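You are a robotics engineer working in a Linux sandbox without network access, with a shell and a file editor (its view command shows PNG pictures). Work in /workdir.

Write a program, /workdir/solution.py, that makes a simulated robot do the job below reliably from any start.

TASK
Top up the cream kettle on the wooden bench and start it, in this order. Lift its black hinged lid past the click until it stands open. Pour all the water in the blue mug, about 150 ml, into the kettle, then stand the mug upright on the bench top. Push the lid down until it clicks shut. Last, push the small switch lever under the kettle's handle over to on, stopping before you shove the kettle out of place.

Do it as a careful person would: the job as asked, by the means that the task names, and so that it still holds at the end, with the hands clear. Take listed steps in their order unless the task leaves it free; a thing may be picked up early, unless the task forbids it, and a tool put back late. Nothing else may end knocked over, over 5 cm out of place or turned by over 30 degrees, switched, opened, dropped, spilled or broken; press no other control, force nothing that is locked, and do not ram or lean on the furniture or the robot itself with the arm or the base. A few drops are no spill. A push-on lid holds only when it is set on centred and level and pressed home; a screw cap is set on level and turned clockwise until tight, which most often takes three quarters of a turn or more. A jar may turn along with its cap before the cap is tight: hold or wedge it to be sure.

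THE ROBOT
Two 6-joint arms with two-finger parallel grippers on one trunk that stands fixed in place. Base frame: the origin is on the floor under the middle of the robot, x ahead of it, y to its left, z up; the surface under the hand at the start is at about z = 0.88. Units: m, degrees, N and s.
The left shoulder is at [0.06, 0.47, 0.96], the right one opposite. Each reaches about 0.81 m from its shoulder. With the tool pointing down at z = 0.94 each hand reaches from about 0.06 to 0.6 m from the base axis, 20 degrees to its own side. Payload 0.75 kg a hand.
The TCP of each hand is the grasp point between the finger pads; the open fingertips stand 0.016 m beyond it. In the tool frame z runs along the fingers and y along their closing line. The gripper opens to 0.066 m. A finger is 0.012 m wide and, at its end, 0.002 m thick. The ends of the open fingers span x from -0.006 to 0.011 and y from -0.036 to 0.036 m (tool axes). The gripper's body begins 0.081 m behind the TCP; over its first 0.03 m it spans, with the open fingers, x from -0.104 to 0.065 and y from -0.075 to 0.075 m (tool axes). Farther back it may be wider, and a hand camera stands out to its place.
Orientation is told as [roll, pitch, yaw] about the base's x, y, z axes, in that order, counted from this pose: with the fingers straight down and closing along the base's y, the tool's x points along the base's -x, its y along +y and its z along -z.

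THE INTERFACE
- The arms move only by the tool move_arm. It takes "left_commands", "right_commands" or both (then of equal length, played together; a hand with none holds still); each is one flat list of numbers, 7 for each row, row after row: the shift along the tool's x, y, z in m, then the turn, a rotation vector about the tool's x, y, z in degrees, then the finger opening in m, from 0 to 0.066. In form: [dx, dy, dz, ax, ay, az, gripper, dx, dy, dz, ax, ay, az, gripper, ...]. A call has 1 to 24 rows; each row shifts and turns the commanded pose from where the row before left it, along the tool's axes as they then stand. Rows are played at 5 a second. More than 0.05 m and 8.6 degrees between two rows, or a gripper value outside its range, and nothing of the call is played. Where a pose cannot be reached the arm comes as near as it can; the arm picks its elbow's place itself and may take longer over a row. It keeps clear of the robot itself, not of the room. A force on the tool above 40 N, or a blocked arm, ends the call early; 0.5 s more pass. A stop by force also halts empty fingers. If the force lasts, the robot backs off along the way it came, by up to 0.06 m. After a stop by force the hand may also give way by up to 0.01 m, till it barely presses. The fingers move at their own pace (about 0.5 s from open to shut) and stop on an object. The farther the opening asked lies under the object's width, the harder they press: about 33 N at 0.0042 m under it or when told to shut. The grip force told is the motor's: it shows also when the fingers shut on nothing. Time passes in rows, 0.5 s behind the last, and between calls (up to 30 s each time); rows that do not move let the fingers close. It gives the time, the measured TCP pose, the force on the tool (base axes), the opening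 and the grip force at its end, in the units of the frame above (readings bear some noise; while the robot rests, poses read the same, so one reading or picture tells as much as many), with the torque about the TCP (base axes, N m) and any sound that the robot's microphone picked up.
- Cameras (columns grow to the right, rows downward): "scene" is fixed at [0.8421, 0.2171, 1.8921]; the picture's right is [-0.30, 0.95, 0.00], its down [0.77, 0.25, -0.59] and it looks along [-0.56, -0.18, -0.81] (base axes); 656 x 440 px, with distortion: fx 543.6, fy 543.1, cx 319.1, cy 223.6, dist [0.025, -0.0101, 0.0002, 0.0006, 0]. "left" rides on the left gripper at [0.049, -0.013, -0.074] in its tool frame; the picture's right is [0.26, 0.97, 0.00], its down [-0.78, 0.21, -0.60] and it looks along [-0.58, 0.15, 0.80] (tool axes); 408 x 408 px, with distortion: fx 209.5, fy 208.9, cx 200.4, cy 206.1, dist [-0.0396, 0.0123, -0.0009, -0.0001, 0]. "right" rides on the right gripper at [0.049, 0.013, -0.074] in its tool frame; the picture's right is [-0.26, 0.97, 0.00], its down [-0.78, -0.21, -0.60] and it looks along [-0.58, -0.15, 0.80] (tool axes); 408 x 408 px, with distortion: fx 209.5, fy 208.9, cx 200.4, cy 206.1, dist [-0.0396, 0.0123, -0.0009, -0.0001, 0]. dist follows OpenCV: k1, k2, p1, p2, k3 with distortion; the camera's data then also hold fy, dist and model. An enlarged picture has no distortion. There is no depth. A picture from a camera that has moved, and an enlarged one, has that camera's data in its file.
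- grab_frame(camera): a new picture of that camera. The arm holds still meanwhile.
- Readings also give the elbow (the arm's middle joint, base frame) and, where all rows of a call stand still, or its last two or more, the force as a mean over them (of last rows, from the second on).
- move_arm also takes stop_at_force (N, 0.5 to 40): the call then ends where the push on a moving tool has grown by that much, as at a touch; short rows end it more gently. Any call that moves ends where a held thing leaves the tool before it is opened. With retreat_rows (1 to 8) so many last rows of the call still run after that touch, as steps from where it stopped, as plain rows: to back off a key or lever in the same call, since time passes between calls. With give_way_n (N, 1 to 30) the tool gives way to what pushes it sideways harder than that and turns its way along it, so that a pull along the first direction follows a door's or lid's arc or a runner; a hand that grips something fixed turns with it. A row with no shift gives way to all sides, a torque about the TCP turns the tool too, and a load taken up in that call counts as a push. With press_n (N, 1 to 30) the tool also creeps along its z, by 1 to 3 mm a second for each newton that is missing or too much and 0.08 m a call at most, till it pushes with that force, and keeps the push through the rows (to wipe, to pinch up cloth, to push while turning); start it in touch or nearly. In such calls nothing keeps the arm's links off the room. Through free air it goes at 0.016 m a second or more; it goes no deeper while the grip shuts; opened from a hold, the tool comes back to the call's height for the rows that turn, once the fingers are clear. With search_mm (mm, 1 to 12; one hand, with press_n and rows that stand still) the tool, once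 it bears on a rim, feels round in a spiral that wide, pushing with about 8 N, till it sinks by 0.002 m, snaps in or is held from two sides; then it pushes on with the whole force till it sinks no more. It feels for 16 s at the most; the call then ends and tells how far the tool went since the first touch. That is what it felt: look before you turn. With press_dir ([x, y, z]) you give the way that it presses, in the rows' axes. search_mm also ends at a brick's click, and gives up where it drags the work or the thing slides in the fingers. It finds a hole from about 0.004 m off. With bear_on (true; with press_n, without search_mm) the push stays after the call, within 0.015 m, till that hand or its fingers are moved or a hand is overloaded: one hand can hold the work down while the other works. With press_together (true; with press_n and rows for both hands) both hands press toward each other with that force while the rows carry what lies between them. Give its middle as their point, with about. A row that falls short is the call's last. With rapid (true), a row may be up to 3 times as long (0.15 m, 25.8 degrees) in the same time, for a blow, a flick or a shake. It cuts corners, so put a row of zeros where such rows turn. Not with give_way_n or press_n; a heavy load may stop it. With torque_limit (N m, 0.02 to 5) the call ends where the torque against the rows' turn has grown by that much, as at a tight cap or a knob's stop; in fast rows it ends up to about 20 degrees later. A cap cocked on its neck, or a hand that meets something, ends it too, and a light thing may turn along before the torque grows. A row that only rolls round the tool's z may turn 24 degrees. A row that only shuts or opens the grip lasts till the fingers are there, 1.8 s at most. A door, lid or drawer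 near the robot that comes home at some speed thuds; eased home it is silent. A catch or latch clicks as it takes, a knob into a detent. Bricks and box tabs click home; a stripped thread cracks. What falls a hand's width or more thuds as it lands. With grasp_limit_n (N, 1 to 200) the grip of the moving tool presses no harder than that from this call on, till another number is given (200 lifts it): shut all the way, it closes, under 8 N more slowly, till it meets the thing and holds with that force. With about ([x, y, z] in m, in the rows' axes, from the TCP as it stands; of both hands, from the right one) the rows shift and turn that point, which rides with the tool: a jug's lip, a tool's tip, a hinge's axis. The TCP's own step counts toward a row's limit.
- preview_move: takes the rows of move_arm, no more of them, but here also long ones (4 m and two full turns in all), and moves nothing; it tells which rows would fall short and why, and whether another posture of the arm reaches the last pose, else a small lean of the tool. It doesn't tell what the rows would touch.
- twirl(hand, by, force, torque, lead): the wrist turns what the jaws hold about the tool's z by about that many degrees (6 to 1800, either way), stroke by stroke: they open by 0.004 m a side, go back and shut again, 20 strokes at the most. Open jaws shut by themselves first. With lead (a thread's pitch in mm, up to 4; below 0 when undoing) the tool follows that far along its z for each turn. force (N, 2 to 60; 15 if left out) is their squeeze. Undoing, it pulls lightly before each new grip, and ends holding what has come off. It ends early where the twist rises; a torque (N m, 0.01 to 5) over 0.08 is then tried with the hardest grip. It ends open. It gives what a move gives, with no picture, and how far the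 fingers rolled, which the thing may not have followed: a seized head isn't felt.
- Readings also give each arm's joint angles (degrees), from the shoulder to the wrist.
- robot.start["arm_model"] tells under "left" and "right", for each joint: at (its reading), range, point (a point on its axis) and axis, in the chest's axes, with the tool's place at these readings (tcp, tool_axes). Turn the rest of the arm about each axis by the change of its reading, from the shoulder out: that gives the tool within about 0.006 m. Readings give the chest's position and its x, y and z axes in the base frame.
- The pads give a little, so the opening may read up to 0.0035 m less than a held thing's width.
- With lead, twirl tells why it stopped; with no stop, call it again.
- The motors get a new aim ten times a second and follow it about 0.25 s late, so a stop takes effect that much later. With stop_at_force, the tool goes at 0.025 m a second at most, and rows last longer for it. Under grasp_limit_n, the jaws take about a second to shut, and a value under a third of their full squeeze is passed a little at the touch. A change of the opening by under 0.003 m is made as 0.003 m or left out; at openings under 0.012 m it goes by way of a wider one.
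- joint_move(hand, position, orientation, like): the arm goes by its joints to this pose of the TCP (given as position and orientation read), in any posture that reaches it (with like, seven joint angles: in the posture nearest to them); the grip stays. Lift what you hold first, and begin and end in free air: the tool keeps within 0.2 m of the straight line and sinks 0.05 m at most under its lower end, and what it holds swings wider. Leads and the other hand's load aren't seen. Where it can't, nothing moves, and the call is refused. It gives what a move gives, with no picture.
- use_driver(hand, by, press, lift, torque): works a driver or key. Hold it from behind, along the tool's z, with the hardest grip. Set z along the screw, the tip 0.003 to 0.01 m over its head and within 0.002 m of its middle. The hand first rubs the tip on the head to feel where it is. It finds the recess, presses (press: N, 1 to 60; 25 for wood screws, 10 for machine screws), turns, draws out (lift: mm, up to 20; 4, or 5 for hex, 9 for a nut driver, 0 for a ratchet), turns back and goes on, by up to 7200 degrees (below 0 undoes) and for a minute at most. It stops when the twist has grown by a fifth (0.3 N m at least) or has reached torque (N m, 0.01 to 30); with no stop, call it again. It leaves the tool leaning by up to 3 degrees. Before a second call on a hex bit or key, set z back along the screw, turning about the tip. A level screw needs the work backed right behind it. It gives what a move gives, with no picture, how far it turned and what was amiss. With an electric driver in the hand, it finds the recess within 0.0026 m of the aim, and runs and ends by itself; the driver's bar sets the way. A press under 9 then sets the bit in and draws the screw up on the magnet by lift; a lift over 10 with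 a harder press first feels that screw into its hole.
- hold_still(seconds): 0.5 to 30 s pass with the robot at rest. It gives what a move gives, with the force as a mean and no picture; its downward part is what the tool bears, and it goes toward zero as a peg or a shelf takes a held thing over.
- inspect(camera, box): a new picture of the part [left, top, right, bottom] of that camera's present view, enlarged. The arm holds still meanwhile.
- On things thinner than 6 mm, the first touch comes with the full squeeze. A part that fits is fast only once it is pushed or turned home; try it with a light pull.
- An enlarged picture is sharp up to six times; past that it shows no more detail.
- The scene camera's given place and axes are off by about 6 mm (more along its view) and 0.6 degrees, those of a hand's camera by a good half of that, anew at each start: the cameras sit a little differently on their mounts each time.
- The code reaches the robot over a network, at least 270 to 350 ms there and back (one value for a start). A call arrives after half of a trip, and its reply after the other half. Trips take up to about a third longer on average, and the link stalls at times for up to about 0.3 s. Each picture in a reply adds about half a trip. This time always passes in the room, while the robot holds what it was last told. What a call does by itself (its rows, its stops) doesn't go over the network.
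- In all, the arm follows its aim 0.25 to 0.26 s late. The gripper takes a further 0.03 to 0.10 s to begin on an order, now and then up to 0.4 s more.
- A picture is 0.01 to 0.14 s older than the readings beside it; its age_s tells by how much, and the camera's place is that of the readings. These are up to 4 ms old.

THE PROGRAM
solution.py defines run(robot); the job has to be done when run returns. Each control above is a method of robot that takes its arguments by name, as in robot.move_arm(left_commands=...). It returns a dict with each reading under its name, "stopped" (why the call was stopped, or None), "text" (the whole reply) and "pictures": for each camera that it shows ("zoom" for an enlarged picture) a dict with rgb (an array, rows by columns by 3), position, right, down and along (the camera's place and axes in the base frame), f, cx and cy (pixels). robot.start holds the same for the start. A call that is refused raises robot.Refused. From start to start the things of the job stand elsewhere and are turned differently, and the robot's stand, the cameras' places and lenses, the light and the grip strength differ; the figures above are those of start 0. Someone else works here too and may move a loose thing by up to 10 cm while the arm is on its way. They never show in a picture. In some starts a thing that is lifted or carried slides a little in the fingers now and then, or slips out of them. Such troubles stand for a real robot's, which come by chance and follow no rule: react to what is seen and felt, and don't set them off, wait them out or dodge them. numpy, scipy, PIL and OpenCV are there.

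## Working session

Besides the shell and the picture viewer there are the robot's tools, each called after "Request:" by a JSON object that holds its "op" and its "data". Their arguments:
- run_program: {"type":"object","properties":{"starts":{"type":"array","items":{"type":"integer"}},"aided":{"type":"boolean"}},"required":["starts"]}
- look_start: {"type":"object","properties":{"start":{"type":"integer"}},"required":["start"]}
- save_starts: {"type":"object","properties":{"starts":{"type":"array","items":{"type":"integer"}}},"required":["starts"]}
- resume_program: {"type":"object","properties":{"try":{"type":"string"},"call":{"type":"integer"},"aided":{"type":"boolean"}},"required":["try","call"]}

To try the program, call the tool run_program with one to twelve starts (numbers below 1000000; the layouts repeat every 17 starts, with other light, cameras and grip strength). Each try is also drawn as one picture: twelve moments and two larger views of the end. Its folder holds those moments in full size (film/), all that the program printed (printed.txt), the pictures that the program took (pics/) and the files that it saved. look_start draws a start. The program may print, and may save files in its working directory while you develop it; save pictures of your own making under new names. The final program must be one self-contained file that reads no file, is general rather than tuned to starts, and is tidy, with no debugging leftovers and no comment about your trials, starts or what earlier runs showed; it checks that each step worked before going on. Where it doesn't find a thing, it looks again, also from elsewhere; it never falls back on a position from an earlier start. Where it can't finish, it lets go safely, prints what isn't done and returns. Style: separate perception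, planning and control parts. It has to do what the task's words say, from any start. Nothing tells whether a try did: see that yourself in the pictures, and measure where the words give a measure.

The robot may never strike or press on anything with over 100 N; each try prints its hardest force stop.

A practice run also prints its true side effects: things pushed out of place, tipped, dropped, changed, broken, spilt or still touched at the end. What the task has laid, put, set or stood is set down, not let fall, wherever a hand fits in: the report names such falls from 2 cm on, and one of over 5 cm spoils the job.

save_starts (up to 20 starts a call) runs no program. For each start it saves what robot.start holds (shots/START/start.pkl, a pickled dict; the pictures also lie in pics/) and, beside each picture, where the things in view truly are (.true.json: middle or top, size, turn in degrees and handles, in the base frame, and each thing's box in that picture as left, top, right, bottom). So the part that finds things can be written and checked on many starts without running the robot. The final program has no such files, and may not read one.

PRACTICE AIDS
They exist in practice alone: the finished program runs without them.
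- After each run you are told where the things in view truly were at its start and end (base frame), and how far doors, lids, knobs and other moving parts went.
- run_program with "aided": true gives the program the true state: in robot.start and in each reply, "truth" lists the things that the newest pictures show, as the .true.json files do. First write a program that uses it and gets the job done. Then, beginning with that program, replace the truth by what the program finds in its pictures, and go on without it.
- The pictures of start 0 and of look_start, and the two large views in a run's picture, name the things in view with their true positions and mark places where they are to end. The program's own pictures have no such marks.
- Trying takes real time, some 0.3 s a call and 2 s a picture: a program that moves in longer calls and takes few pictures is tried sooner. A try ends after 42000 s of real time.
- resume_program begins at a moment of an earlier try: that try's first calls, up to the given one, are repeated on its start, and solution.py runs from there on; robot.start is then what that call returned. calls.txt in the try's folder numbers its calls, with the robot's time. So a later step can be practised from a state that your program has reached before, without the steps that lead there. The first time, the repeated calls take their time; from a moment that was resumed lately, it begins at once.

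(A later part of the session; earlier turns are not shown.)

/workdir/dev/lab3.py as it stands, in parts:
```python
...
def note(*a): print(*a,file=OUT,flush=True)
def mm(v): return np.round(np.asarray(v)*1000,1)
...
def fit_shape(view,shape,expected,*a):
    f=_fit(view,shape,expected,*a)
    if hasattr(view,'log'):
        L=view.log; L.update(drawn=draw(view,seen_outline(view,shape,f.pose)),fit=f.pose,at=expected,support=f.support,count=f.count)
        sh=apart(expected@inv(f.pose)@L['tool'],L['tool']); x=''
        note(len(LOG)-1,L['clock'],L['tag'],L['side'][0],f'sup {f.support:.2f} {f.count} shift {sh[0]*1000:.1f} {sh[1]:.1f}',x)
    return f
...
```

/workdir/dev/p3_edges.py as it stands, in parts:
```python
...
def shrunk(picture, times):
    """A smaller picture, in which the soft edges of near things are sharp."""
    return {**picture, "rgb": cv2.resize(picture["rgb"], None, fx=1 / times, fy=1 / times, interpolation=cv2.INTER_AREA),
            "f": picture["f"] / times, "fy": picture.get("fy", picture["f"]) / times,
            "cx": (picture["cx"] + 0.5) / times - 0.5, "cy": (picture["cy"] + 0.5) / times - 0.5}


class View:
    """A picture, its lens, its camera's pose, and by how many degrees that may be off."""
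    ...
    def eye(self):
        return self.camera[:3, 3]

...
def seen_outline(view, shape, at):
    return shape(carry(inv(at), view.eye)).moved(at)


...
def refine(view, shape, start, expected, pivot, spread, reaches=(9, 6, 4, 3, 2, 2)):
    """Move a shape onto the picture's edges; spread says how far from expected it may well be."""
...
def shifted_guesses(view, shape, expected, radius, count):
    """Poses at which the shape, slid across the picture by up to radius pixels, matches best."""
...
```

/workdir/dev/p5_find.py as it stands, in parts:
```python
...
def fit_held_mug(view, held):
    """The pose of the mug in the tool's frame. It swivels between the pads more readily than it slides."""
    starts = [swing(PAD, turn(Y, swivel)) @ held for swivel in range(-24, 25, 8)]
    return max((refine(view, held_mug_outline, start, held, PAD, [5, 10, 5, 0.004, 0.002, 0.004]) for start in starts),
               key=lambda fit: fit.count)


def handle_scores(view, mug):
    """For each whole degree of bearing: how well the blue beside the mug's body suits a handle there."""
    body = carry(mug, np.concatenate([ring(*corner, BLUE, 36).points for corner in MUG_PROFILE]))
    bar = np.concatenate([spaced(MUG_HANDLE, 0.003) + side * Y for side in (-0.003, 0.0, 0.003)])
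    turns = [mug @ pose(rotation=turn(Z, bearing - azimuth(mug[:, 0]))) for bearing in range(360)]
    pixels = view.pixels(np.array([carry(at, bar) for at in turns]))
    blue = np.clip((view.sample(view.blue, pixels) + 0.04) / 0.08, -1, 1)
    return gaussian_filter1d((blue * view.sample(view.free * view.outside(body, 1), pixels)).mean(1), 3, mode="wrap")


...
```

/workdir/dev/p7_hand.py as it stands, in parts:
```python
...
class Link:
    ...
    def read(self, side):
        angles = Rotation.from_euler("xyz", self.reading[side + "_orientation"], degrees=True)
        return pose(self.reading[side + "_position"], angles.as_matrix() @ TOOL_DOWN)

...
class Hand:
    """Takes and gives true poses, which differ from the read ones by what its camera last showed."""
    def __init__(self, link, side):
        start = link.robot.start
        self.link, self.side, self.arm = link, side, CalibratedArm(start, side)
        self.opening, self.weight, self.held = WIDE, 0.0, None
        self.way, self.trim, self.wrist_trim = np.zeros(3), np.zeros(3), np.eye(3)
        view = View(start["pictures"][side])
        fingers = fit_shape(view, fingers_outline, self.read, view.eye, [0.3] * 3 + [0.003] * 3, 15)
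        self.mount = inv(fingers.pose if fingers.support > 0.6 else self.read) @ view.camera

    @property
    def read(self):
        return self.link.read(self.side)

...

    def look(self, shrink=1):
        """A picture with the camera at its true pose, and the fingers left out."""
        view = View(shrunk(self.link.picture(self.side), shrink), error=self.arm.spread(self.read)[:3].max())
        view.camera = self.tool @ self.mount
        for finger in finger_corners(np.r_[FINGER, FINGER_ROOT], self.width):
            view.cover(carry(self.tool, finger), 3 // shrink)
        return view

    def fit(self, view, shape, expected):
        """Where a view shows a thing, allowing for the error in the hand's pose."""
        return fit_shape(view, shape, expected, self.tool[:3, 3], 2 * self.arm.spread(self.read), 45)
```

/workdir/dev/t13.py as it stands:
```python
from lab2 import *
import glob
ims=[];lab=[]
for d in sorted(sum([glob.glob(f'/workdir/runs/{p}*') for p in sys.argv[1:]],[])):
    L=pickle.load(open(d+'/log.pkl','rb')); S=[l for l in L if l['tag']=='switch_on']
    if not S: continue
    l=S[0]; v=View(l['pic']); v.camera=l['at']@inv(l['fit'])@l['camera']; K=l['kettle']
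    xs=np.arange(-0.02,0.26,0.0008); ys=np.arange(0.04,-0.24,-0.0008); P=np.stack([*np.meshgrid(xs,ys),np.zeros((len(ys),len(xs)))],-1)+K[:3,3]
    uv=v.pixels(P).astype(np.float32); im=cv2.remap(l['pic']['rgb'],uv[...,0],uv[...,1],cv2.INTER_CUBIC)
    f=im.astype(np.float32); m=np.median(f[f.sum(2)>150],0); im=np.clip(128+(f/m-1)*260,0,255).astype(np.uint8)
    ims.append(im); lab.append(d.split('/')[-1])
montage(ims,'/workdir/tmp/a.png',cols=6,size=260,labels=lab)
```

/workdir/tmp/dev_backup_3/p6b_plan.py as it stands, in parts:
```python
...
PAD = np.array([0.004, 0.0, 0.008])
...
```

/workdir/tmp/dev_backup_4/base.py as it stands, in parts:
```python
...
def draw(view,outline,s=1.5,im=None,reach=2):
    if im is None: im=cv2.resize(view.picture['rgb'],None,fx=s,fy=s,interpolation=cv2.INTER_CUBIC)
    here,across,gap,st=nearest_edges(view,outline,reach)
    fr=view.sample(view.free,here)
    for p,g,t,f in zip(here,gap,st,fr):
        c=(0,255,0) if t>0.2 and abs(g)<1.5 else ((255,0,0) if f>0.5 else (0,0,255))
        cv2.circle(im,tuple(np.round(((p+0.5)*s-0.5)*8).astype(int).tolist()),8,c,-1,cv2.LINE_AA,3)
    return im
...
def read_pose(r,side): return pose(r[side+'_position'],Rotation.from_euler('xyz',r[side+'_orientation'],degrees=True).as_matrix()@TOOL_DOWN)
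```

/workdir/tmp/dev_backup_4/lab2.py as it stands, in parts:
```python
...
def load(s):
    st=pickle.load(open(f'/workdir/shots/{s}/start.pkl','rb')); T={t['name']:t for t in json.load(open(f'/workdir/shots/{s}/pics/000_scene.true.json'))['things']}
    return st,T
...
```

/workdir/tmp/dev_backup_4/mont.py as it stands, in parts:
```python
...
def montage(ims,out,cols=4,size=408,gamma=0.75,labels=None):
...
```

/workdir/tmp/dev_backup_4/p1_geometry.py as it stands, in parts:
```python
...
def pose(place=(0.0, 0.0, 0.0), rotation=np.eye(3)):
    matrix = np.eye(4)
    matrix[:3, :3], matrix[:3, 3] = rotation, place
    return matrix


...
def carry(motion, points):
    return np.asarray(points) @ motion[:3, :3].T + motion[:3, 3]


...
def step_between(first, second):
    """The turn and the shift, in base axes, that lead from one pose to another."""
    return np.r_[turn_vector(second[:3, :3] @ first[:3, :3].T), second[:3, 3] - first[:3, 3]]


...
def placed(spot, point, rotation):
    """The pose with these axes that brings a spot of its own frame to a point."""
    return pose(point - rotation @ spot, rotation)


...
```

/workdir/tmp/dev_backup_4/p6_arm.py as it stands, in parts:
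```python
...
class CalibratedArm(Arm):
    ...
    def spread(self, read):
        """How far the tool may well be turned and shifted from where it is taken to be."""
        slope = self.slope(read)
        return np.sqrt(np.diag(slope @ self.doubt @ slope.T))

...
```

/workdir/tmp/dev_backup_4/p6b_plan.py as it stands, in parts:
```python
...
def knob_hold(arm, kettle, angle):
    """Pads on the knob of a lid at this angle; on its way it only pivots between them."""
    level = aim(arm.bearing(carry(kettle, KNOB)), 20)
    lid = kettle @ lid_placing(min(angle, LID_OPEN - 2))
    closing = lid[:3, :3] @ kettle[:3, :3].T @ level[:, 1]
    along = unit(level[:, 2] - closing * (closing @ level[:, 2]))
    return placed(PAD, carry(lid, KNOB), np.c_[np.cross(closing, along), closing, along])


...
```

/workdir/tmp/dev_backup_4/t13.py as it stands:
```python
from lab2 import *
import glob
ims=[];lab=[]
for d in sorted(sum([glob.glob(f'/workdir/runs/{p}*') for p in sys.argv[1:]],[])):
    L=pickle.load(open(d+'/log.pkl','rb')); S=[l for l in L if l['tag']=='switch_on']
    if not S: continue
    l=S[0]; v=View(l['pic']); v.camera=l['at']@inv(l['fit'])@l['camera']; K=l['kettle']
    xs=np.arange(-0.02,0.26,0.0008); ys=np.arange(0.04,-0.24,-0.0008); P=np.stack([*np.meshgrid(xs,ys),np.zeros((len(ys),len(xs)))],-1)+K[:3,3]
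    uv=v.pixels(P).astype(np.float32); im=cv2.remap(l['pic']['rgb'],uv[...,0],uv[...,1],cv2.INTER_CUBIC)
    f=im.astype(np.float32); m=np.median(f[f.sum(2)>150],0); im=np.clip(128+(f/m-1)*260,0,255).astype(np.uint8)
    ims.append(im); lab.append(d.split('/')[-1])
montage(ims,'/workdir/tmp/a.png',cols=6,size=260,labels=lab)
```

```bash
cd /workdir; cp -r dev tmp/dev_backup_5; cat dev/base.py dev/lab2.py dev/lab3.py | head -220
```

```text
import pickle,json,sys,os,time
for f in ['p0_head','p1_geometry','p3_edges']: exec(open(f'/workdir/dev/{f}.py').read())
from mont import montage
np.set_printoptions(suppress=True,precision=4,linewidth=160)
def draw(view,outline,s=1.5,im=None,reach=2):
    if im is None: im=cv2.resize(view.picture['rgb'],None,fx=s,fy=s,interpolation=cv2.INTER_CUBIC)
    here,across,gap,st=nearest_edges(view,outline,reach)
    fr=view.sample(view.free,here)
    for p,g,t,f in zip(here,gap,st,fr):
        c=(0,255,0) if t>0.2 and abs(g)<1.5 else ((255,0,0) if f>0.5 else (0,0,255))
        cv2.circle(im,tuple(np.round(((p+0.5)*s-0.5)*8).astype(int).tolist()),8,c,-1,cv2.LINE_AA,3)
    return im
def ray(view,uv):
    p=view.picture; K=np.array([[p['f'],0,p['cx']],[0,p.get('fy',p['f']),p['cy']],[0,0,1]])
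    xy=cv2.undistortPoints(np.array(uv,float).reshape(-1,1,2),K,np.array(p.get('dist',np.zeros(5)))).reshape(-1,2)
    return np.c_[xy,np.ones(len(xy))]@view.camera[:3,:3].T
def rectify(view,frame,xr,yr,res):
    """picture resampled on the x-y plane of frame"""
    xs=np.arange(xr[0],xr[1],res); ys=np.arange(yr[1],yr[0],-res)
    P=np.stack([*np.meshgrid(xs,ys),np.zeros((len(ys),len(xs)))],-1)
    uv=view.pixels(carry(frame,P)).astype(np.float32)
    im=cv2.remap(view.picture['rgb'],uv[...,0],uv[...,1],cv2.INTER_CUBIC)
    im=(255*(im/255.)**0.6).astype(np.uint8)
    for x in np.arange(np.ceil(xr[0]*100),xr[1]*100):
        c=int(round((x/100-xr[0])/res)); im[::4,c:c+1]=(0,255,255); cv2.putText(im,str(int(x)),(c+2,12),0,0.4,(255,0,0),1)
    for y in np.arange(np.ceil(yr[0]*100),yr[1]*100):
        r=int(round((yr[1]-y/100)/res)); im[r:r+1,::4]=(0,255,255); cv2.putText(im,str(int(y)),(2,r-2),0,0.4,(255,0,0),1)
    return im
def read_pose(r,side): return pose(r[side+'_position'],Rotation.from_euler('xyz',r[side+'_orientation'],degrees=True).as_matrix()@TOOL_DOWN)
"""experiment harness"""
from base import *
for f in ['p4_shapes','p5_find','p6_arm','p6b_plan','p7_hand','p8_job']: exec(open(f'/workdir/dev/{f}.py').read())
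def truth(r): return {t['name']:t for t in r.get('truth',[])}
def true_kettle(T): 
    k=T['kettle']; return standing(np.array(k['centre'])-0.031*heading(k['yaw']),k['yaw'])
def true_mug(T): 
    k=T['mug']; return standing(np.array(k['centre'])-0.019*heading(k['yaw']),k['yaw'])
def load(s):
    st=pickle.load(open(f'/workdir/shots/{s}/start.pkl','rb')); T={t['name']:t for t in json.load(open(f'/workdir/shots/{s}/pics/000_scene.true.json'))['things']}
    return st,T
def true_press(T): return standing(T['badge press ram']['centre'],0)
def true_bench(T,lid=0.0):
    b=Bench(); b.kettle,b.mug,b.press,b.lid=true_kettle(T),true_mug(T),true_press(T),lid; return b
"""instrumented run of the real job"""
import sys; sys.path.insert(0,'/workdir/dev')
from base import *
SRC=globals().get('SRC')
exec(open('/workdir/dev/lab2.py').read())
LOG=[]; MOVES=[]; OUT=open('trace.txt','w'); ST={'truth':{},'job':None}
def note(*a): print(*a,file=OUT,flush=True)
def mm(v): return np.round(np.asarray(v)*1000,1)
def caller(d=2):
    f=sys._getframe(d); n=[]
    while f and len(n)<2:
        c=f.f_code.co_name
        if (c in Job.__dict__ or c in('survey','scout','locate_mug')) and c not in('__init__','check_mug','check_kettle'): n.append(c)
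        f=f.f_back
    return n[0] if n else '-'
_call=Link.call
def call(s,name,**a):
    r=_call(s,name,**a)
    if 'truth' in r and r['truth']: ST['truth']={**ST['truth'],**truth(r)}
    if name in('move_arm','hold_still'):
        e=[l for l in r['text'].split('\n') if not l.startswith(('left_','right_','chest','clock','right joints','left joints','stop','the hardest','hardest'))]
        side='left' if 'left_commands' in a else 'right'
        MOVES.append(dict(side=side,where=caller(),cmd=s.commands[side],reading={k:v for k,v in r.items() if k not in('pictures','truth')}))
        if e or r['stopped']:
            note('   !',caller(),side,r['clock'],(r['stopped'] or '')[:100],*e)
            if r['stopped'] or any('click' not in l for l in e): print('   !',caller(),side,r['clock'],(r['stopped'] or '')[:100],*[l[:100] for l in e])
    return r
Link.call=call
_look=Hand.look
def look(s,**k):
    v=_look(s,**k); b=ST['job'].bench
    LOG.append(dict(tag=caller(),side=s.side,pic=v.picture,camera=v.camera,tool=s.tool,read=s.read,g=s.width,mount=s.mount,q=s.link.reading[s.side+'_joint angles'],truth=ST['truth'],kettle=b.kettle,mug=b.mug,lid=b.lid,held=s.held,clock=s.link.reading['clock'])); v.log=LOG[-1]; ST['view']=v
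    return v
Hand.look=look
_pic=Link.picture
def picture(s,camera):
    p=_pic(s,camera)
    if camera=='scene': LOG.append(dict(tag=caller(),side='scene',pic=p,truth=ST['truth']))
    return p
Link.picture=picture
_fp=find_press
def find_press(view):
    p=_fp(view); T=ST['truth']; k=ST['job'].bench.kettle
    note(len(LOG)-1,'press',None if p is None else mm(p[:2,3]),'err',mm(((p-k)-(true_press(T)-ST['K']))[:2,3]) if p is not None and 'badge press ram' in T else '?'); return p
_settle=Hand.settle
def settle(s,*tools,**k):
    ST['offs']=[]; ST['goal']=tools[-1]
    try: _settle(s,*tools,**k)
    finally: SETTLES.append((caller(),s.side,k.get('tolerance',0.002),ST.pop('offs')))
Hand.settle=settle; SETTLES=[]
_move=Hand.move
def move(s,*a,**k):
    _move(s,*a,**k)
    if 'offs' in ST: ST['offs'].append(round(apart(s.tool,ST['goal'])[0]*1000,1))
Hand.move=move
_fit=fit_shape
def fit_shape(view,shape,expected,*a):
    f=_fit(view,shape,expected,*a)
    if hasattr(view,'log'):
        L=view.log; L.update(drawn=draw(view,seen_outline(view,shape,f.pose)),fit=f.pose,at=expected,support=f.support,count=f.count)
        sh=apart(expected@inv(f.pose)@L['tool'],L['tool']); x=''
        note(len(LOG)-1,L['clock'],L['tag'],L['side'][0],f'sup {f.support:.2f} {f.count} shift {sh[0]*1000:.1f} {sh[1]:.1f}',x)
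    return f
def geo(held):
    ax=held[:3,2]; fw=unit(np.cross(Y,ax)); fw*=np.sign(fw[2]); e=TIP_EDGE-carry(held,MUG_HEIGHT*Z)
    return 'dip %.0f depth %.1f ahead %.1f roll %.1f'%(np.degrees(np.arcsin(-ax[2])),-e@ax*1000,e@fw*1000,np.degrees(np.arcsin(ax[1])))
_fh=fit_held_mug
def fit_held_mug(view,held):
    f=_fh(view,held); L=view.log; L.update(drawn=draw(view,seen_outline(view,held_mug_outline,f.pose),s=4),fit=f.pose,support=f.support,count=f.count); w=L['tool']@f.pose; x=f'tilt {tilt_of(w):.0f}'
    if L['tag']=='take_mug': note('    planned',geo(held))
    if 'mug' in L['truth'] and 'K' in ST:
        m=L['truth']['mug']; x+=f"/{m['tilt']} err {mm(carry(w,[0.019,0,0.0475])-L['kettle'][:3,3]-(m['centre']-ST['K'][:3,3]))}"
    note(len(LOG)-1,L['clock'],L['tag'],f'held {f.support:.2f} {f.count}',geo(f.pose),x,'g',L['g'],'str %.2f'%ST['job'].right.arm.stretch(L['read'])); return f
_ap=adapt_pouring
def adapt_pouring(arm,kettle,points,held,plan):
    p=_ap(arm,kettle,points,held,plan); note('    plan',np.round(plan[:3],1),np.round(p[:3],1)); return p
_fk=find_kettle
def find_kettle(view):
    k=_fk(view); T=ST['truth']
    if 'kettle' in T: ST['K']=true_kettle(T)
    note(len(LOG)-1,'find kettle',None if k is None else (mm(k[:2,3]),round(azimuth(k[:,0]),1)),'true',(mm(ST['K'][:2,3]),T['kettle']['yaw'],T.get('kettle lid',{}).get('now')) if 'kettle' in T else None); return k
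_nm=Bench.note_mug
def note_mug(s,view,seen):
    _nm(s,view,seen); T=ST['truth']
    note('    mug',mm(s.mug[:2,3]),round(azimuth(s.mug[:,0])),f'{s.handle.max():.2f}',f"err {mm((s.mug-s.kettle)[:3,3]-(true_mug(T)-ST['K'])[:3,3])} {wrap(azimuth(s.mug[:,0])-T['mug']['yaw']):.0f}" if 'mug' in T and 'K' in ST and s.kettle is not None else '')
Bench.note_mug=note_mug
_push=Hand.push
def push(s,tool,force):
    _push(s,tool,force)
    note('    push',caller(),s.side[0],np.round(np.linalg.norm(force),1),'off',mm((s.tool-tool)[:3,3]),'F',np.round(s.link.reading[s.side+'_ft_force']).astype(int),'g',s.width)
Hand.push=push
_lg=lamp_glows
def lamp_glows(view,kettle):
    face=carry(kettle@switch_placing(SWITCH_ON),box_points((0.104,-0.006,0.042),(0.119,0.006,0.042),0.001)); l=view.sample(view.light,view.pixels(face))
    note('    lamp',np.round([l.max(),np.median(l)],2),'free',view.sample(view.free,view.pixels(face)).mean().round(2),'true',ST['truth'].get('kettle switch',{}).get('now')); return _lg(view,kettle)
_lso=lid_angle
def lid_angle(view,kettle):
    disc = carry(kettle @ lid_placing(LID_OPEN), box_points((-0.03, -0.033, 0.218), (0.01, 0.033, 0.218), 0.005))
    light, green, free = (view.sample(layer, view.pixels(disc)) for layer in (view.light, view.green, view.free))
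    note('    lid dark',round((free * ((light < -0.7) & (green > -0.15))).mean(),2),'true',ST['truth'].get('kettle lid',{}).get('now')); return _lso(view,kettle)
_init=Job.__init__
def init(s,robot): ST['job']=s; ST['truth']=truth(robot.start); _init(s,robot)
Job.__init__=init
_run=run
def run(robot):
    try: _run(robot)
    finally: pickle.dump(LOG,open('log.pkl','wb')); pickle.dump(MOVES,open('moves.pkl','wb')); pickle.dump(SETTLES,open('settles.pkl','wb'))

FAULTS=json.load(open('/workdir/tmp/faults.json')) if os.path.exists('/workdir/tmp/faults.json') else {}
if FAULTS: exec(open('/workdir/dev/faults.py').read())
```

```bash
cd /workdir; cat > dev/tmount2.py <<'E'
from lab2 import *
import time
np.set_printoptions(precision=1,suppress=True,linewidth=200)
def old(v,read): return fit_shape(v,fingers_outline,read,v.eye,[0.3]*3+[0.003]*3,15)
def new(v,read):
    along=v.camera[:3,2]
    sp=[0.3]*3+[0.004]*3
    starts=[]
    for d in (-0.008,-0.004,0,0.004,0.008):
        e=pose(d*along)@read
        starts+= [e]+shifted_guesses(v,fingers_outline,e,21,2)
    return max((refine(v,fingers_outline,s,read,v.eye,sp) for s in starts),key=lambda f:f.count)
rows=[]
for s in eval(sys.argv[1]):
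    st,T=load(s)
    for side in ('left','right'):
        v=View(st['pictures'][side]); read=read_pose(st,side)
        a=old(v,read); t=time.time(); b=new(v,read); t=time.time()-t
        da=step_between(inv(read)@v.camera,inv(a.pose)@v.camera)*[1,1,1,1000,1000,1000]
        db=step_between(inv(read)@v.camera,inv(b.pose)@v.camera)*[1,1,1,1000,1000,1000]
        rows.append([a.support,b.support,*db])
        if b.support<0.9 or a.support<0.9 or np.abs(da-db).max()>0.6: print(s,side,round(a.support,2),round(b.support,2),b.count,da,db,round(t,1))
rows=np.array(rows); print(rows.mean(0),rows.std(0),rows.min(0),rows.max(0))
E
python3 dev/tmount2.py "list(range(17))+list(range(200,280))"
```

```text
2 left 0.7 0.95 74 [ 0.  -0.  -0.1  1.2 -0.  -0.8] [-0.  -0.   0.   3.1  0.9 -6.1] 0.3
5 left 0.88 0.95 71 [ 0.   0.  -0.1 -3.3  1.9  5.1] [ 0.   0.  -0.1 -3.5  2.2  5.9] 0.3
9 left 0.9 0.88 68 [ 0.1 -0.  -0.1 -2.1 -1.2  1.1] [ 0.1 -0.  -0.1 -2.2 -1.2  1.2] 0.3
13 left 0.95 0.99 76 [-0.   0.1 -0.   2.1  1.4  1.4] [-0.   0.   0.   2.6  1.6  0.5] 0.3
202 left 0.68 0.95 74 [ 0.   0.   0.   6.7 -4.4 -1.9] [-0.   0.   0.1  7.4 -4.3 -3.7] 0.3
208 right 0.99 0.99 76 [-0.1 -0.  -0.  -2.8  3.5  4.5] [-0.  -0.  -0.  -3.   3.6  5.2] 0.3
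214 right 0.78 0.79 62 [-0.  -0.  -0.   1.2  2.6 -1.9] [-0.1 -0.   0.   1.3  2.7 -2.1] 0.3
216 left 0.81 0.99 77 [-0.   0.  -0.   4.4 -0.1 -3. ] [-0.1  0.   0.   4.8 -0.  -4.2] 0.3
224 left 0.97 0.99 77 [-0.  -0.  -0.1  1.5  1.  -6. ] [-0.  -0.  -0.   1.8  1.1 -7.1] 0.3
227 left 1.0 1.0 78 [-0.1  0.   0.   6.  -0.3 -3.3] [-0.1  0.   0.1  6.3 -0.3 -4.2] 0.3
231 left 0.47 0.96 75 [-0.   0.   0.   3.7 -0.7  1.5] [-0.   0.  -0.   7.2  0.7 -6. ] 0.3
232 left 0.49 0.69 54 [-0.  -0.  -0.   0.1  0.8 -0.3] [-0.  -0.   0.   3.9 -3.2 -8.7] 0.3
237 left 0.92 0.97 76 [-0.  -0.  -0.   1.3  0.6 -4.6] [-0.  -0.   0.   1.4  0.6 -5.3] 0.3
248 left 0.72 0.97 72 [ 0.  -0.   0.1 -5.  -0.7  5.4] [ 0.   0.  -0.  -5.5 -1.   6.8] 0.3
256 right 0.9 0.9 70 [-0.1  0.   0.   3.9  2.6  0.8] [-0.1  0.   0.   3.9  2.6  0.7] 0.3
264 left 0.91 0.99 74 [ 0.  -0.  -0.  -5.9  2.   4.3] [ 0.1 -0.  -0.1 -6.1  2.   5. ] 0.3
264 right 1.0 1.0 78 [-0.  -0.   0.1  3.   0.4 -6.1] [-0.  -0.   0.1  3.3  0.5 -6.9] 0.3
265 right 0.93 0.99 74 [-0.   0.   0.1 -3.1 -4.1  6.9] [-0.   0.   0.1 -3.3 -4.1  7.9] 0.3
271 left 0.97 0.96 71 [ 0.   0.1 -0.  -0.8  2.3  6.9] [-0.   0.  -0.  -0.9  2.4  7.5] 0.3
278 left 0.9 0.89 69 [ 0.  -0.   0.  -2.6 -1.1  1.6] [ 0.  -0.   0.  -2.6 -1.1  1.7] 0.3
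278 right 0.63 0.95 69 [-0.  -0.1 -0.1 -5.6  2.4 -1.5] [-0.1 -0.   0.  -8.9  3.9  8. ] 0.3
[ 1.   1.  -0.   0.   0.   0.8  0.  -0.1] [0.1 0.  0.  0.  0.1 2.8 2.2 2.9] [ 0.5  0.7 -0.1 -0.1 -0.2 -8.9 -4.8 -8.7] [1.  1.  0.1 0.1 0.1 7.4 4.9 8. ]
```

```bash
cd /workdir; cat > dev/tmount3.py <<'E'
from lab2 import *
np.set_printoptions(precision=1,suppress=True,linewidth=200)
def new(v,read,ds=(-0.012,-0.008,-0.004,0,0.004,0.008,0.012)):
    along=v.camera[:3,2]
    sp=[0.3]*3+[0.004]*3
    starts=[]
    for d in ds:
        e=pose(d*along)@read
        starts+= [e]+shifted_guesses(v,fingers_outline,e,27,3)
    return max((refine(v,fingers_outline,s,read,v.eye,sp) for s in starts),key=lambda f:f.count)
ims=[];lab=[]
for s,side in [(232,'left'),(214,'right'),(9,'left'),(278,'left'),(231,'left'),(278,'right'),(256,'right'),(202,'left')]:
    st,T=load(s)
    v=View(st['pictures'][side]); read=read_pose(st,side); f=new(v,read)
    print(s,side,round(f.support,2),f.count,step_between(inv(read)@v.camera,inv(f.pose)@v.camera)*[1,1,1,1000,1000,1000])
    ims.append(draw(v,seen_outline(v,fingers_outline,f.pose),s=2)); lab.append(f'{s} {side}')
montage(ims[:8],'/workdir/tmp/a.png',cols=4,size=450,gamma=0.55,labels=lab)
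E
python3 dev/tmount3.py
```

```text
232 left 0.69 54 [-0.  -0.   0.   3.9 -3.2 -8.7]
214 right 0.79 62 [-0.1 -0.   0.   1.3  2.7 -2.1]
9 left 0.88 68 [ 0.1 -0.  -0.1 -2.2 -1.2  1.2]
278 left 0.89 69 [ 0.  -0.   0.  -2.6 -1.1  1.7]
231 left 0.96 75 [-0.   0.  -0.   7.2  0.7 -6. ]
278 right 0.95 69 [-0.1 -0.   0.  -8.9  3.9  8. ]
256 right 0.9 70 [-0.1  0.   0.   3.9  2.6  0.7]
202 left 0.95 74 [-0.   0.   0.1  7.4 -4.3 -3.7]
```

View /workdir/tmp/a.png

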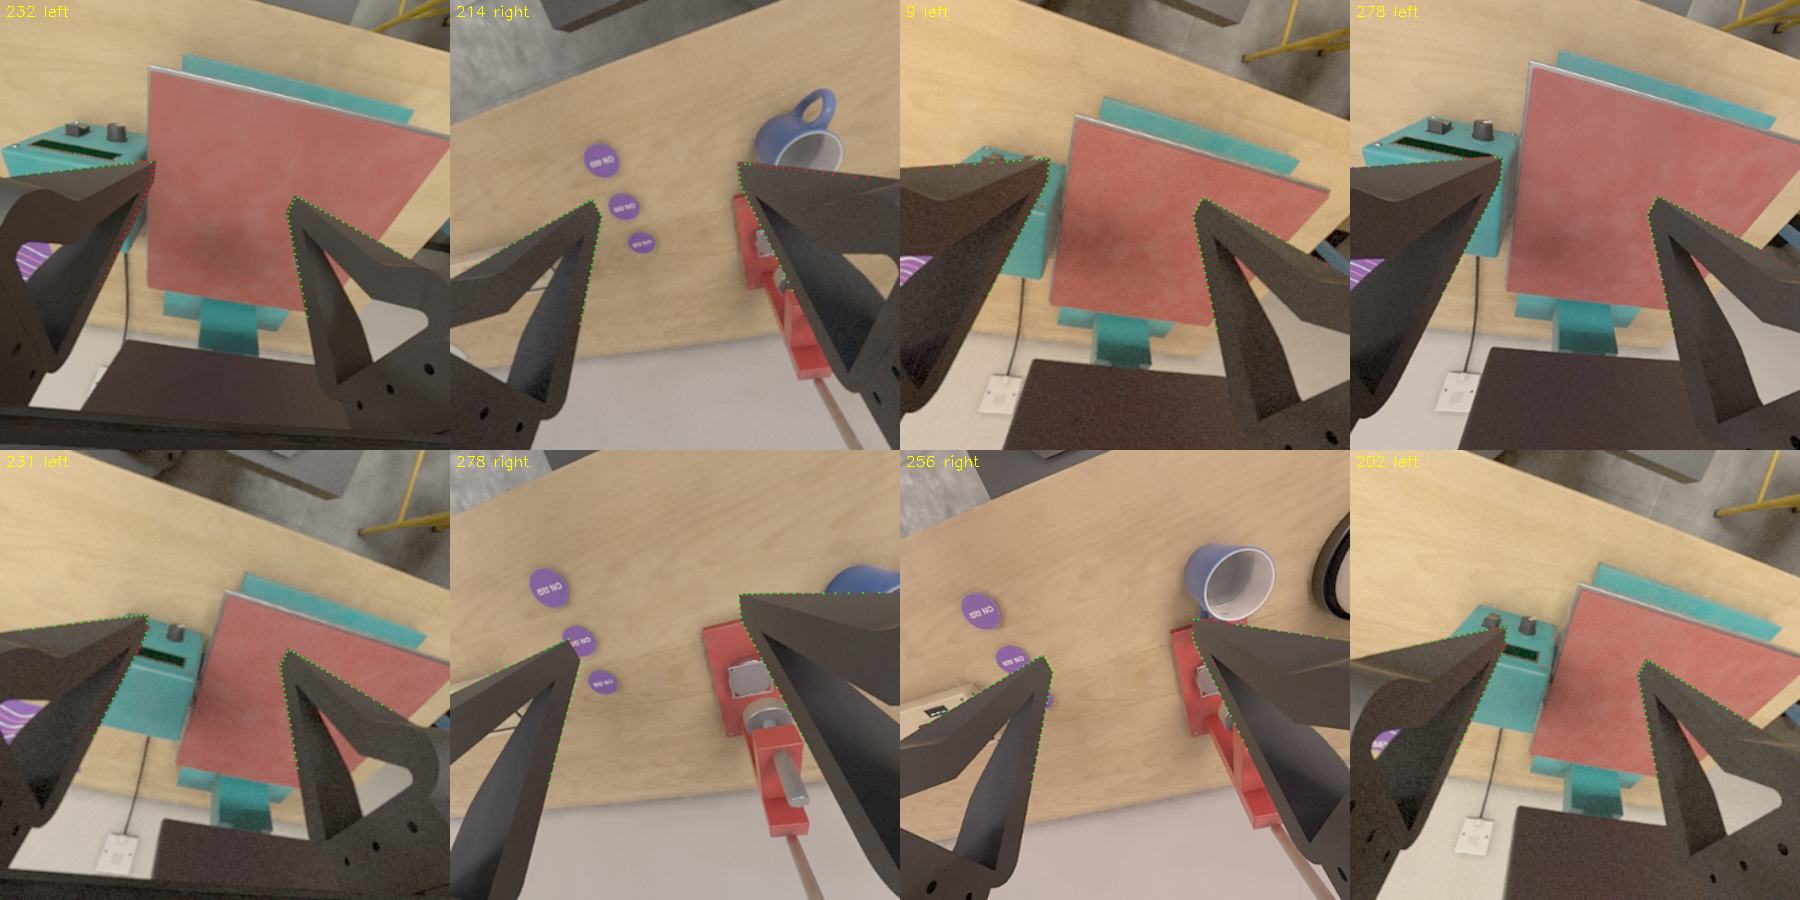

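```bash
cd /workdir; python3 - <<'E'
import re
p='dev/p5_find.py'; s=open(p).read()
s=s.replace('''def handle_scores(view, mug):''','''def fit_fingers(view):
    """Where the open fingers show in a view whose camera is placed in the tool's frame."""
    starts = [pose(depth * view.camera[:3, 2]) for depth in (-0.008, -0.004, 0.0, 0.004, 0.008)]
    starts += [guess for start in starts for guess in shifted_guesses(view, fingers_outline, start, 21, 2)]
    return best_fit(view, fingers_outline, starts, np.eye(4), view.eye, [0.3] * 3 + [0.004] * 3)


def handle_scores(view, mug):''')
s=s.replace('''    return max((refine(view, held_mug_outline, start, held, PAD, [5, 10, 5, 0.004, 0.002, 0.004]) for start in starts),
               key=lambda fit: fit.count)
''','''    return best_fit(view, held_mug_outline, starts, held, PAD, [5, 10, 5, 0.004, 0.002, 0.004])
''')
open(p,'w').write(s)
p='dev/p3_edges.py'; s=open(p).read()
s=s[:s.index('def fit_shape(')]+'''def best_fit(view, shape, starts, expected, pivot, spread):
    return max((refine(view, shape, start, expected, pivot, spread) for start in starts), key=lambda fit: fit.count)


def fit_shape(view, shape, expected, pivot, spread):
    """The best of several fits that begin round the expected pose."""
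    return best_fit(view, shape, [expected, *shifted_guesses(view, shape, expected, 45, 3)], expected, pivot, spread)
'''
open(p,'w').write(s)
p='dev/p7_hand.py'; s=open(p).read()
s=s.replace('''        view = View(start["pictures"][side])
        fingers = fit_shape(view, fingers_outline, self.read, view.eye, [0.3] * 3 + [0.003] * 3, 15)
        self.mount = inv(fingers.pose if fingers.support > 0.6 else self.read) @ view.camera
''','''        self.mount, self.mount_support = inv(self.read) @ View(start["pictures"][side]).camera, 0.55
        self.align_camera(start["pictures"][side])
''')
s=s.replace('''    def look(self, shrink=1):
        """A picture with the camera at its true pose, and the fingers left out."""
        view = View(shrunk(self.link.picture(self.side), shrink), error=self.arm.spread(self.read)[:3].max())
''','''    def align_camera(self, picture):
        """Correct the camera's place on the hand by the open fingers, if they show better than before."""
        view = View(picture)
        view.camera = self.mount
        fingers = fit_fingers(view)
        if fingers.support > self.mount_support:
            self.mount, self.mount_support = inv(fingers.pose) @ self.mount, fingers.support

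    def look(self, shrink=1):
        """A picture with the camera at its true pose, and the fingers left out."""
        picture = self.link.picture(self.side)
        if self.mount_support < 0.92 and self.width > WIDE - 0.0005:
            self.align_camera(picture)
        view = View(shrunk(picture, shrink), error=self.arm.spread(self.read)[:3].max())
''')
s=s.replace("2 * self.arm.spread(self.read), 45)","2 * self.arm.spread(self.read))")
open(p,'w').write(s)
p='dev/lab3.py'; s=open(p).read()
s=s.replace("_init=Job.__init__","""_ac=Hand.align_camera
def align_camera(s,picture):
    m=s.mount; _ac(s,picture); note('    mount',s.side,round(s.mount_support,2),mm((s.mount-m)[:3,3]))
Hand.align_camera=align_camera
_init=Job.__init__""")
open(p,'w').write(s)
E
grep -n "fit_shape" dev/p*.py; cat dev/tknob.py; cat dev/summ.py; grep -h "push.*unlatch" runs/031*/trace.txt | awk '{print $4,$NF}' | tr '\n' ';' | head -c 1500
```

```text
dev/p3_edges.py:296:def fit_shape(view, shape, expected, pivot, spread):
dev/p7_hand.py:174:        return fit_shape(view, shape, expected, self.tool[:3, 3], 2 * self.arm.spread(self.read))
from lab2 import *
np.set_printoptions(precision=1)
ims=[]
for r,o in (('032_start18','031_start18'),('033_start231','031_start231'),('034_start226','031_start226')):
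    a,b=pickle.load(open(f'../runs/{r}/ims.pkl','rb')); L=pickle.load(open(f'../runs/{o}/log.pkl','rb')); l=L[6]; w=float(b[0].split()[1])
    given=inv(l['read'])@View(l['pic']).camera
    print(o,'f',l['pic']['f'],'mount-given',step_between(given,l['mount'])*[1,1,1,1000,1000,1000])
    K=l['kettle']; tool=K@inv(l['fit'])@l['tool']; print('  pre-grasp knob in tool',carry(inv(tool)@K,KNOB)*1000,'shift in tool axes',(inv(l['tool'])@tool)[:3,3]*1000)
    v=View({**l['pic'],'rgb':a[0]}); v.camera=l['mount']
    ff=fit_shape(v,partial(fingers_outline,opening=w),np.eye(4),v.eye,[0.3]*3+[0.003]*3,15); print('  fingers',round(ff.support,2),carry(ff.pose,PAD)*1000)
    im=draw(v,seen_outline(v,partial(fingers_outline,opening=w),np.eye(4)),s=3)
    for finger in finger_corners(np.r_[FINGER,FINGER_ROOT],w): v.cover(finger,2)
    arm=Arm(load(0)[0],'left'); exp=inv(knob_hold(arm,K,0))@K
    f=fit_shape(v,partial(kettle_outline,lid=0.0),exp,PAD,[2]*3+[0.006]*3,45); print('  grip: knob in tool',carry(f.pose,KNOB)*1000,round(f.support,2),f.count)
    ims.append(draw(v,seen_outline(v,partial(kettle_outline,lid=0.0),f.pose),s=3,im=im)[:900,150:1050])
montage(ims,'/workdir/tmp/a.png',cols=3,size=540,gamma=0.55)
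"""short account of runs: summ.py 019"""
import sys,glob,re,pickle,numpy as np
for d in sorted(sum([glob.glob(f'/workdir/runs/{p}_*') for p in sys.argv[1:]],[])):
    T=open(d+'/trace.txt').read().split('\n'); o=d.split('/')[-1]
    K=[np.array([float(x) for x in re.findall(r'-?\d+\.?\d*',l.split('true')[1].replace('float64',''))][:3]) for l in T if 'find kettle' in l and 'true (' in l]
    o+=' kettle %.1f %.0f'%(max(np.hypot(*(k-K[0])[:2]) for k in K),max(abs(k[2]-K[0][2]) for k in K))
    def lo(tag):
        v=[(float(m[1]),int(m[2])) for l in T for m in [re.search(tag+r' (?:sup )?(\d\.\d+) (\d+)',l)] if m]
        return '%.2f/%d'%(min(x[0] for x in v),min(x[1] for x in v)) if v else '-'
    o+=' | sup '+' '.join(f'{n} {lo(t)}' for n,t in (('sv','survey .'),('rim','holding_kettle r'),('knob','holding_knob l'),('mug','take_mug r'),('held','held'),('sw','switch_on l')))
    H=[l for l in T if ' held ' in l and 'dip' in l]; dips=[int(re.search(r'dip (-?\d+)',l)[1]) for l in H]; dep=[float(re.search(r'depth (-?[\d.]+)',l)[1]) for l in H]
    E=[np.array([float(x) for x in re.search(r'err \[(.*?)\]',l)[1].split()]) for l in H if ' pour ' in l and 'err' in l]
    if H: o+=' | dip %d-%d depth %.0f-%.0f'%(min(dips),max(dips),min(dep),max(dep))+(' err %.0f'%max(np.linalg.norm(e) for e in E) if E else '')
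    F=[];last=None
    for l in T:
        m=re.search(r'push (unlatch_lid|push_to_click) l ([\d.]+)',l)
        if m: last=m[2]
        elif last and 'press_rim' not in l and '!' not in l: F.append(last); last=None
    o+=' | F '+' '.join(F)
    M=pickle.load(open(d+'/moves.pkl','rb')); o+=' read %.0f'%max(np.linalg.norm(m['reading'][m['side']+'_ft_force']) for m in M)
    print(o)
2.5 0.0181;4.0 0.0181;5.5 0.0181;2.5 0.0222;4.0 0.0222;5.5 0.0218;2.5 0.0229;4.0 0.0229;5.5 0.0229;2.5 0.0228;4.0 0.0228;5.5 0.0228;7.0 0.0228;8.5 0.0221;2.5 0.0227;4.0 0.0227;5.5 0.0227;7.0 0.0227;2.5 0.0195;4.0 0.0191;5.5 0.0191;2.5 0.0211;4.0 0.0203;2.5 0.0229;4.0 0.0229;5.5 0.0229;7.0 0.023;
```

```bash
cd /workdir; python3 - <<'E'
p='dev/p6b_plan.py'; s=open(p).read()
s=s.replace('''    """Pads on the knob of a lid at this angle; on its way it only pivots between them."""''','''    """Pads low on the knob of a lid at this angle; on its way it only pivots between them."""''')
s=s.replace("return placed(PAD, carry(lid, KNOB), np.c_","return placed(PAD - 0.002 * X, carry(lid, KNOB), np.c_")
open(p,'w').write(s)
E
python3 dev/t13.py 031
```

```text
(no output)
```

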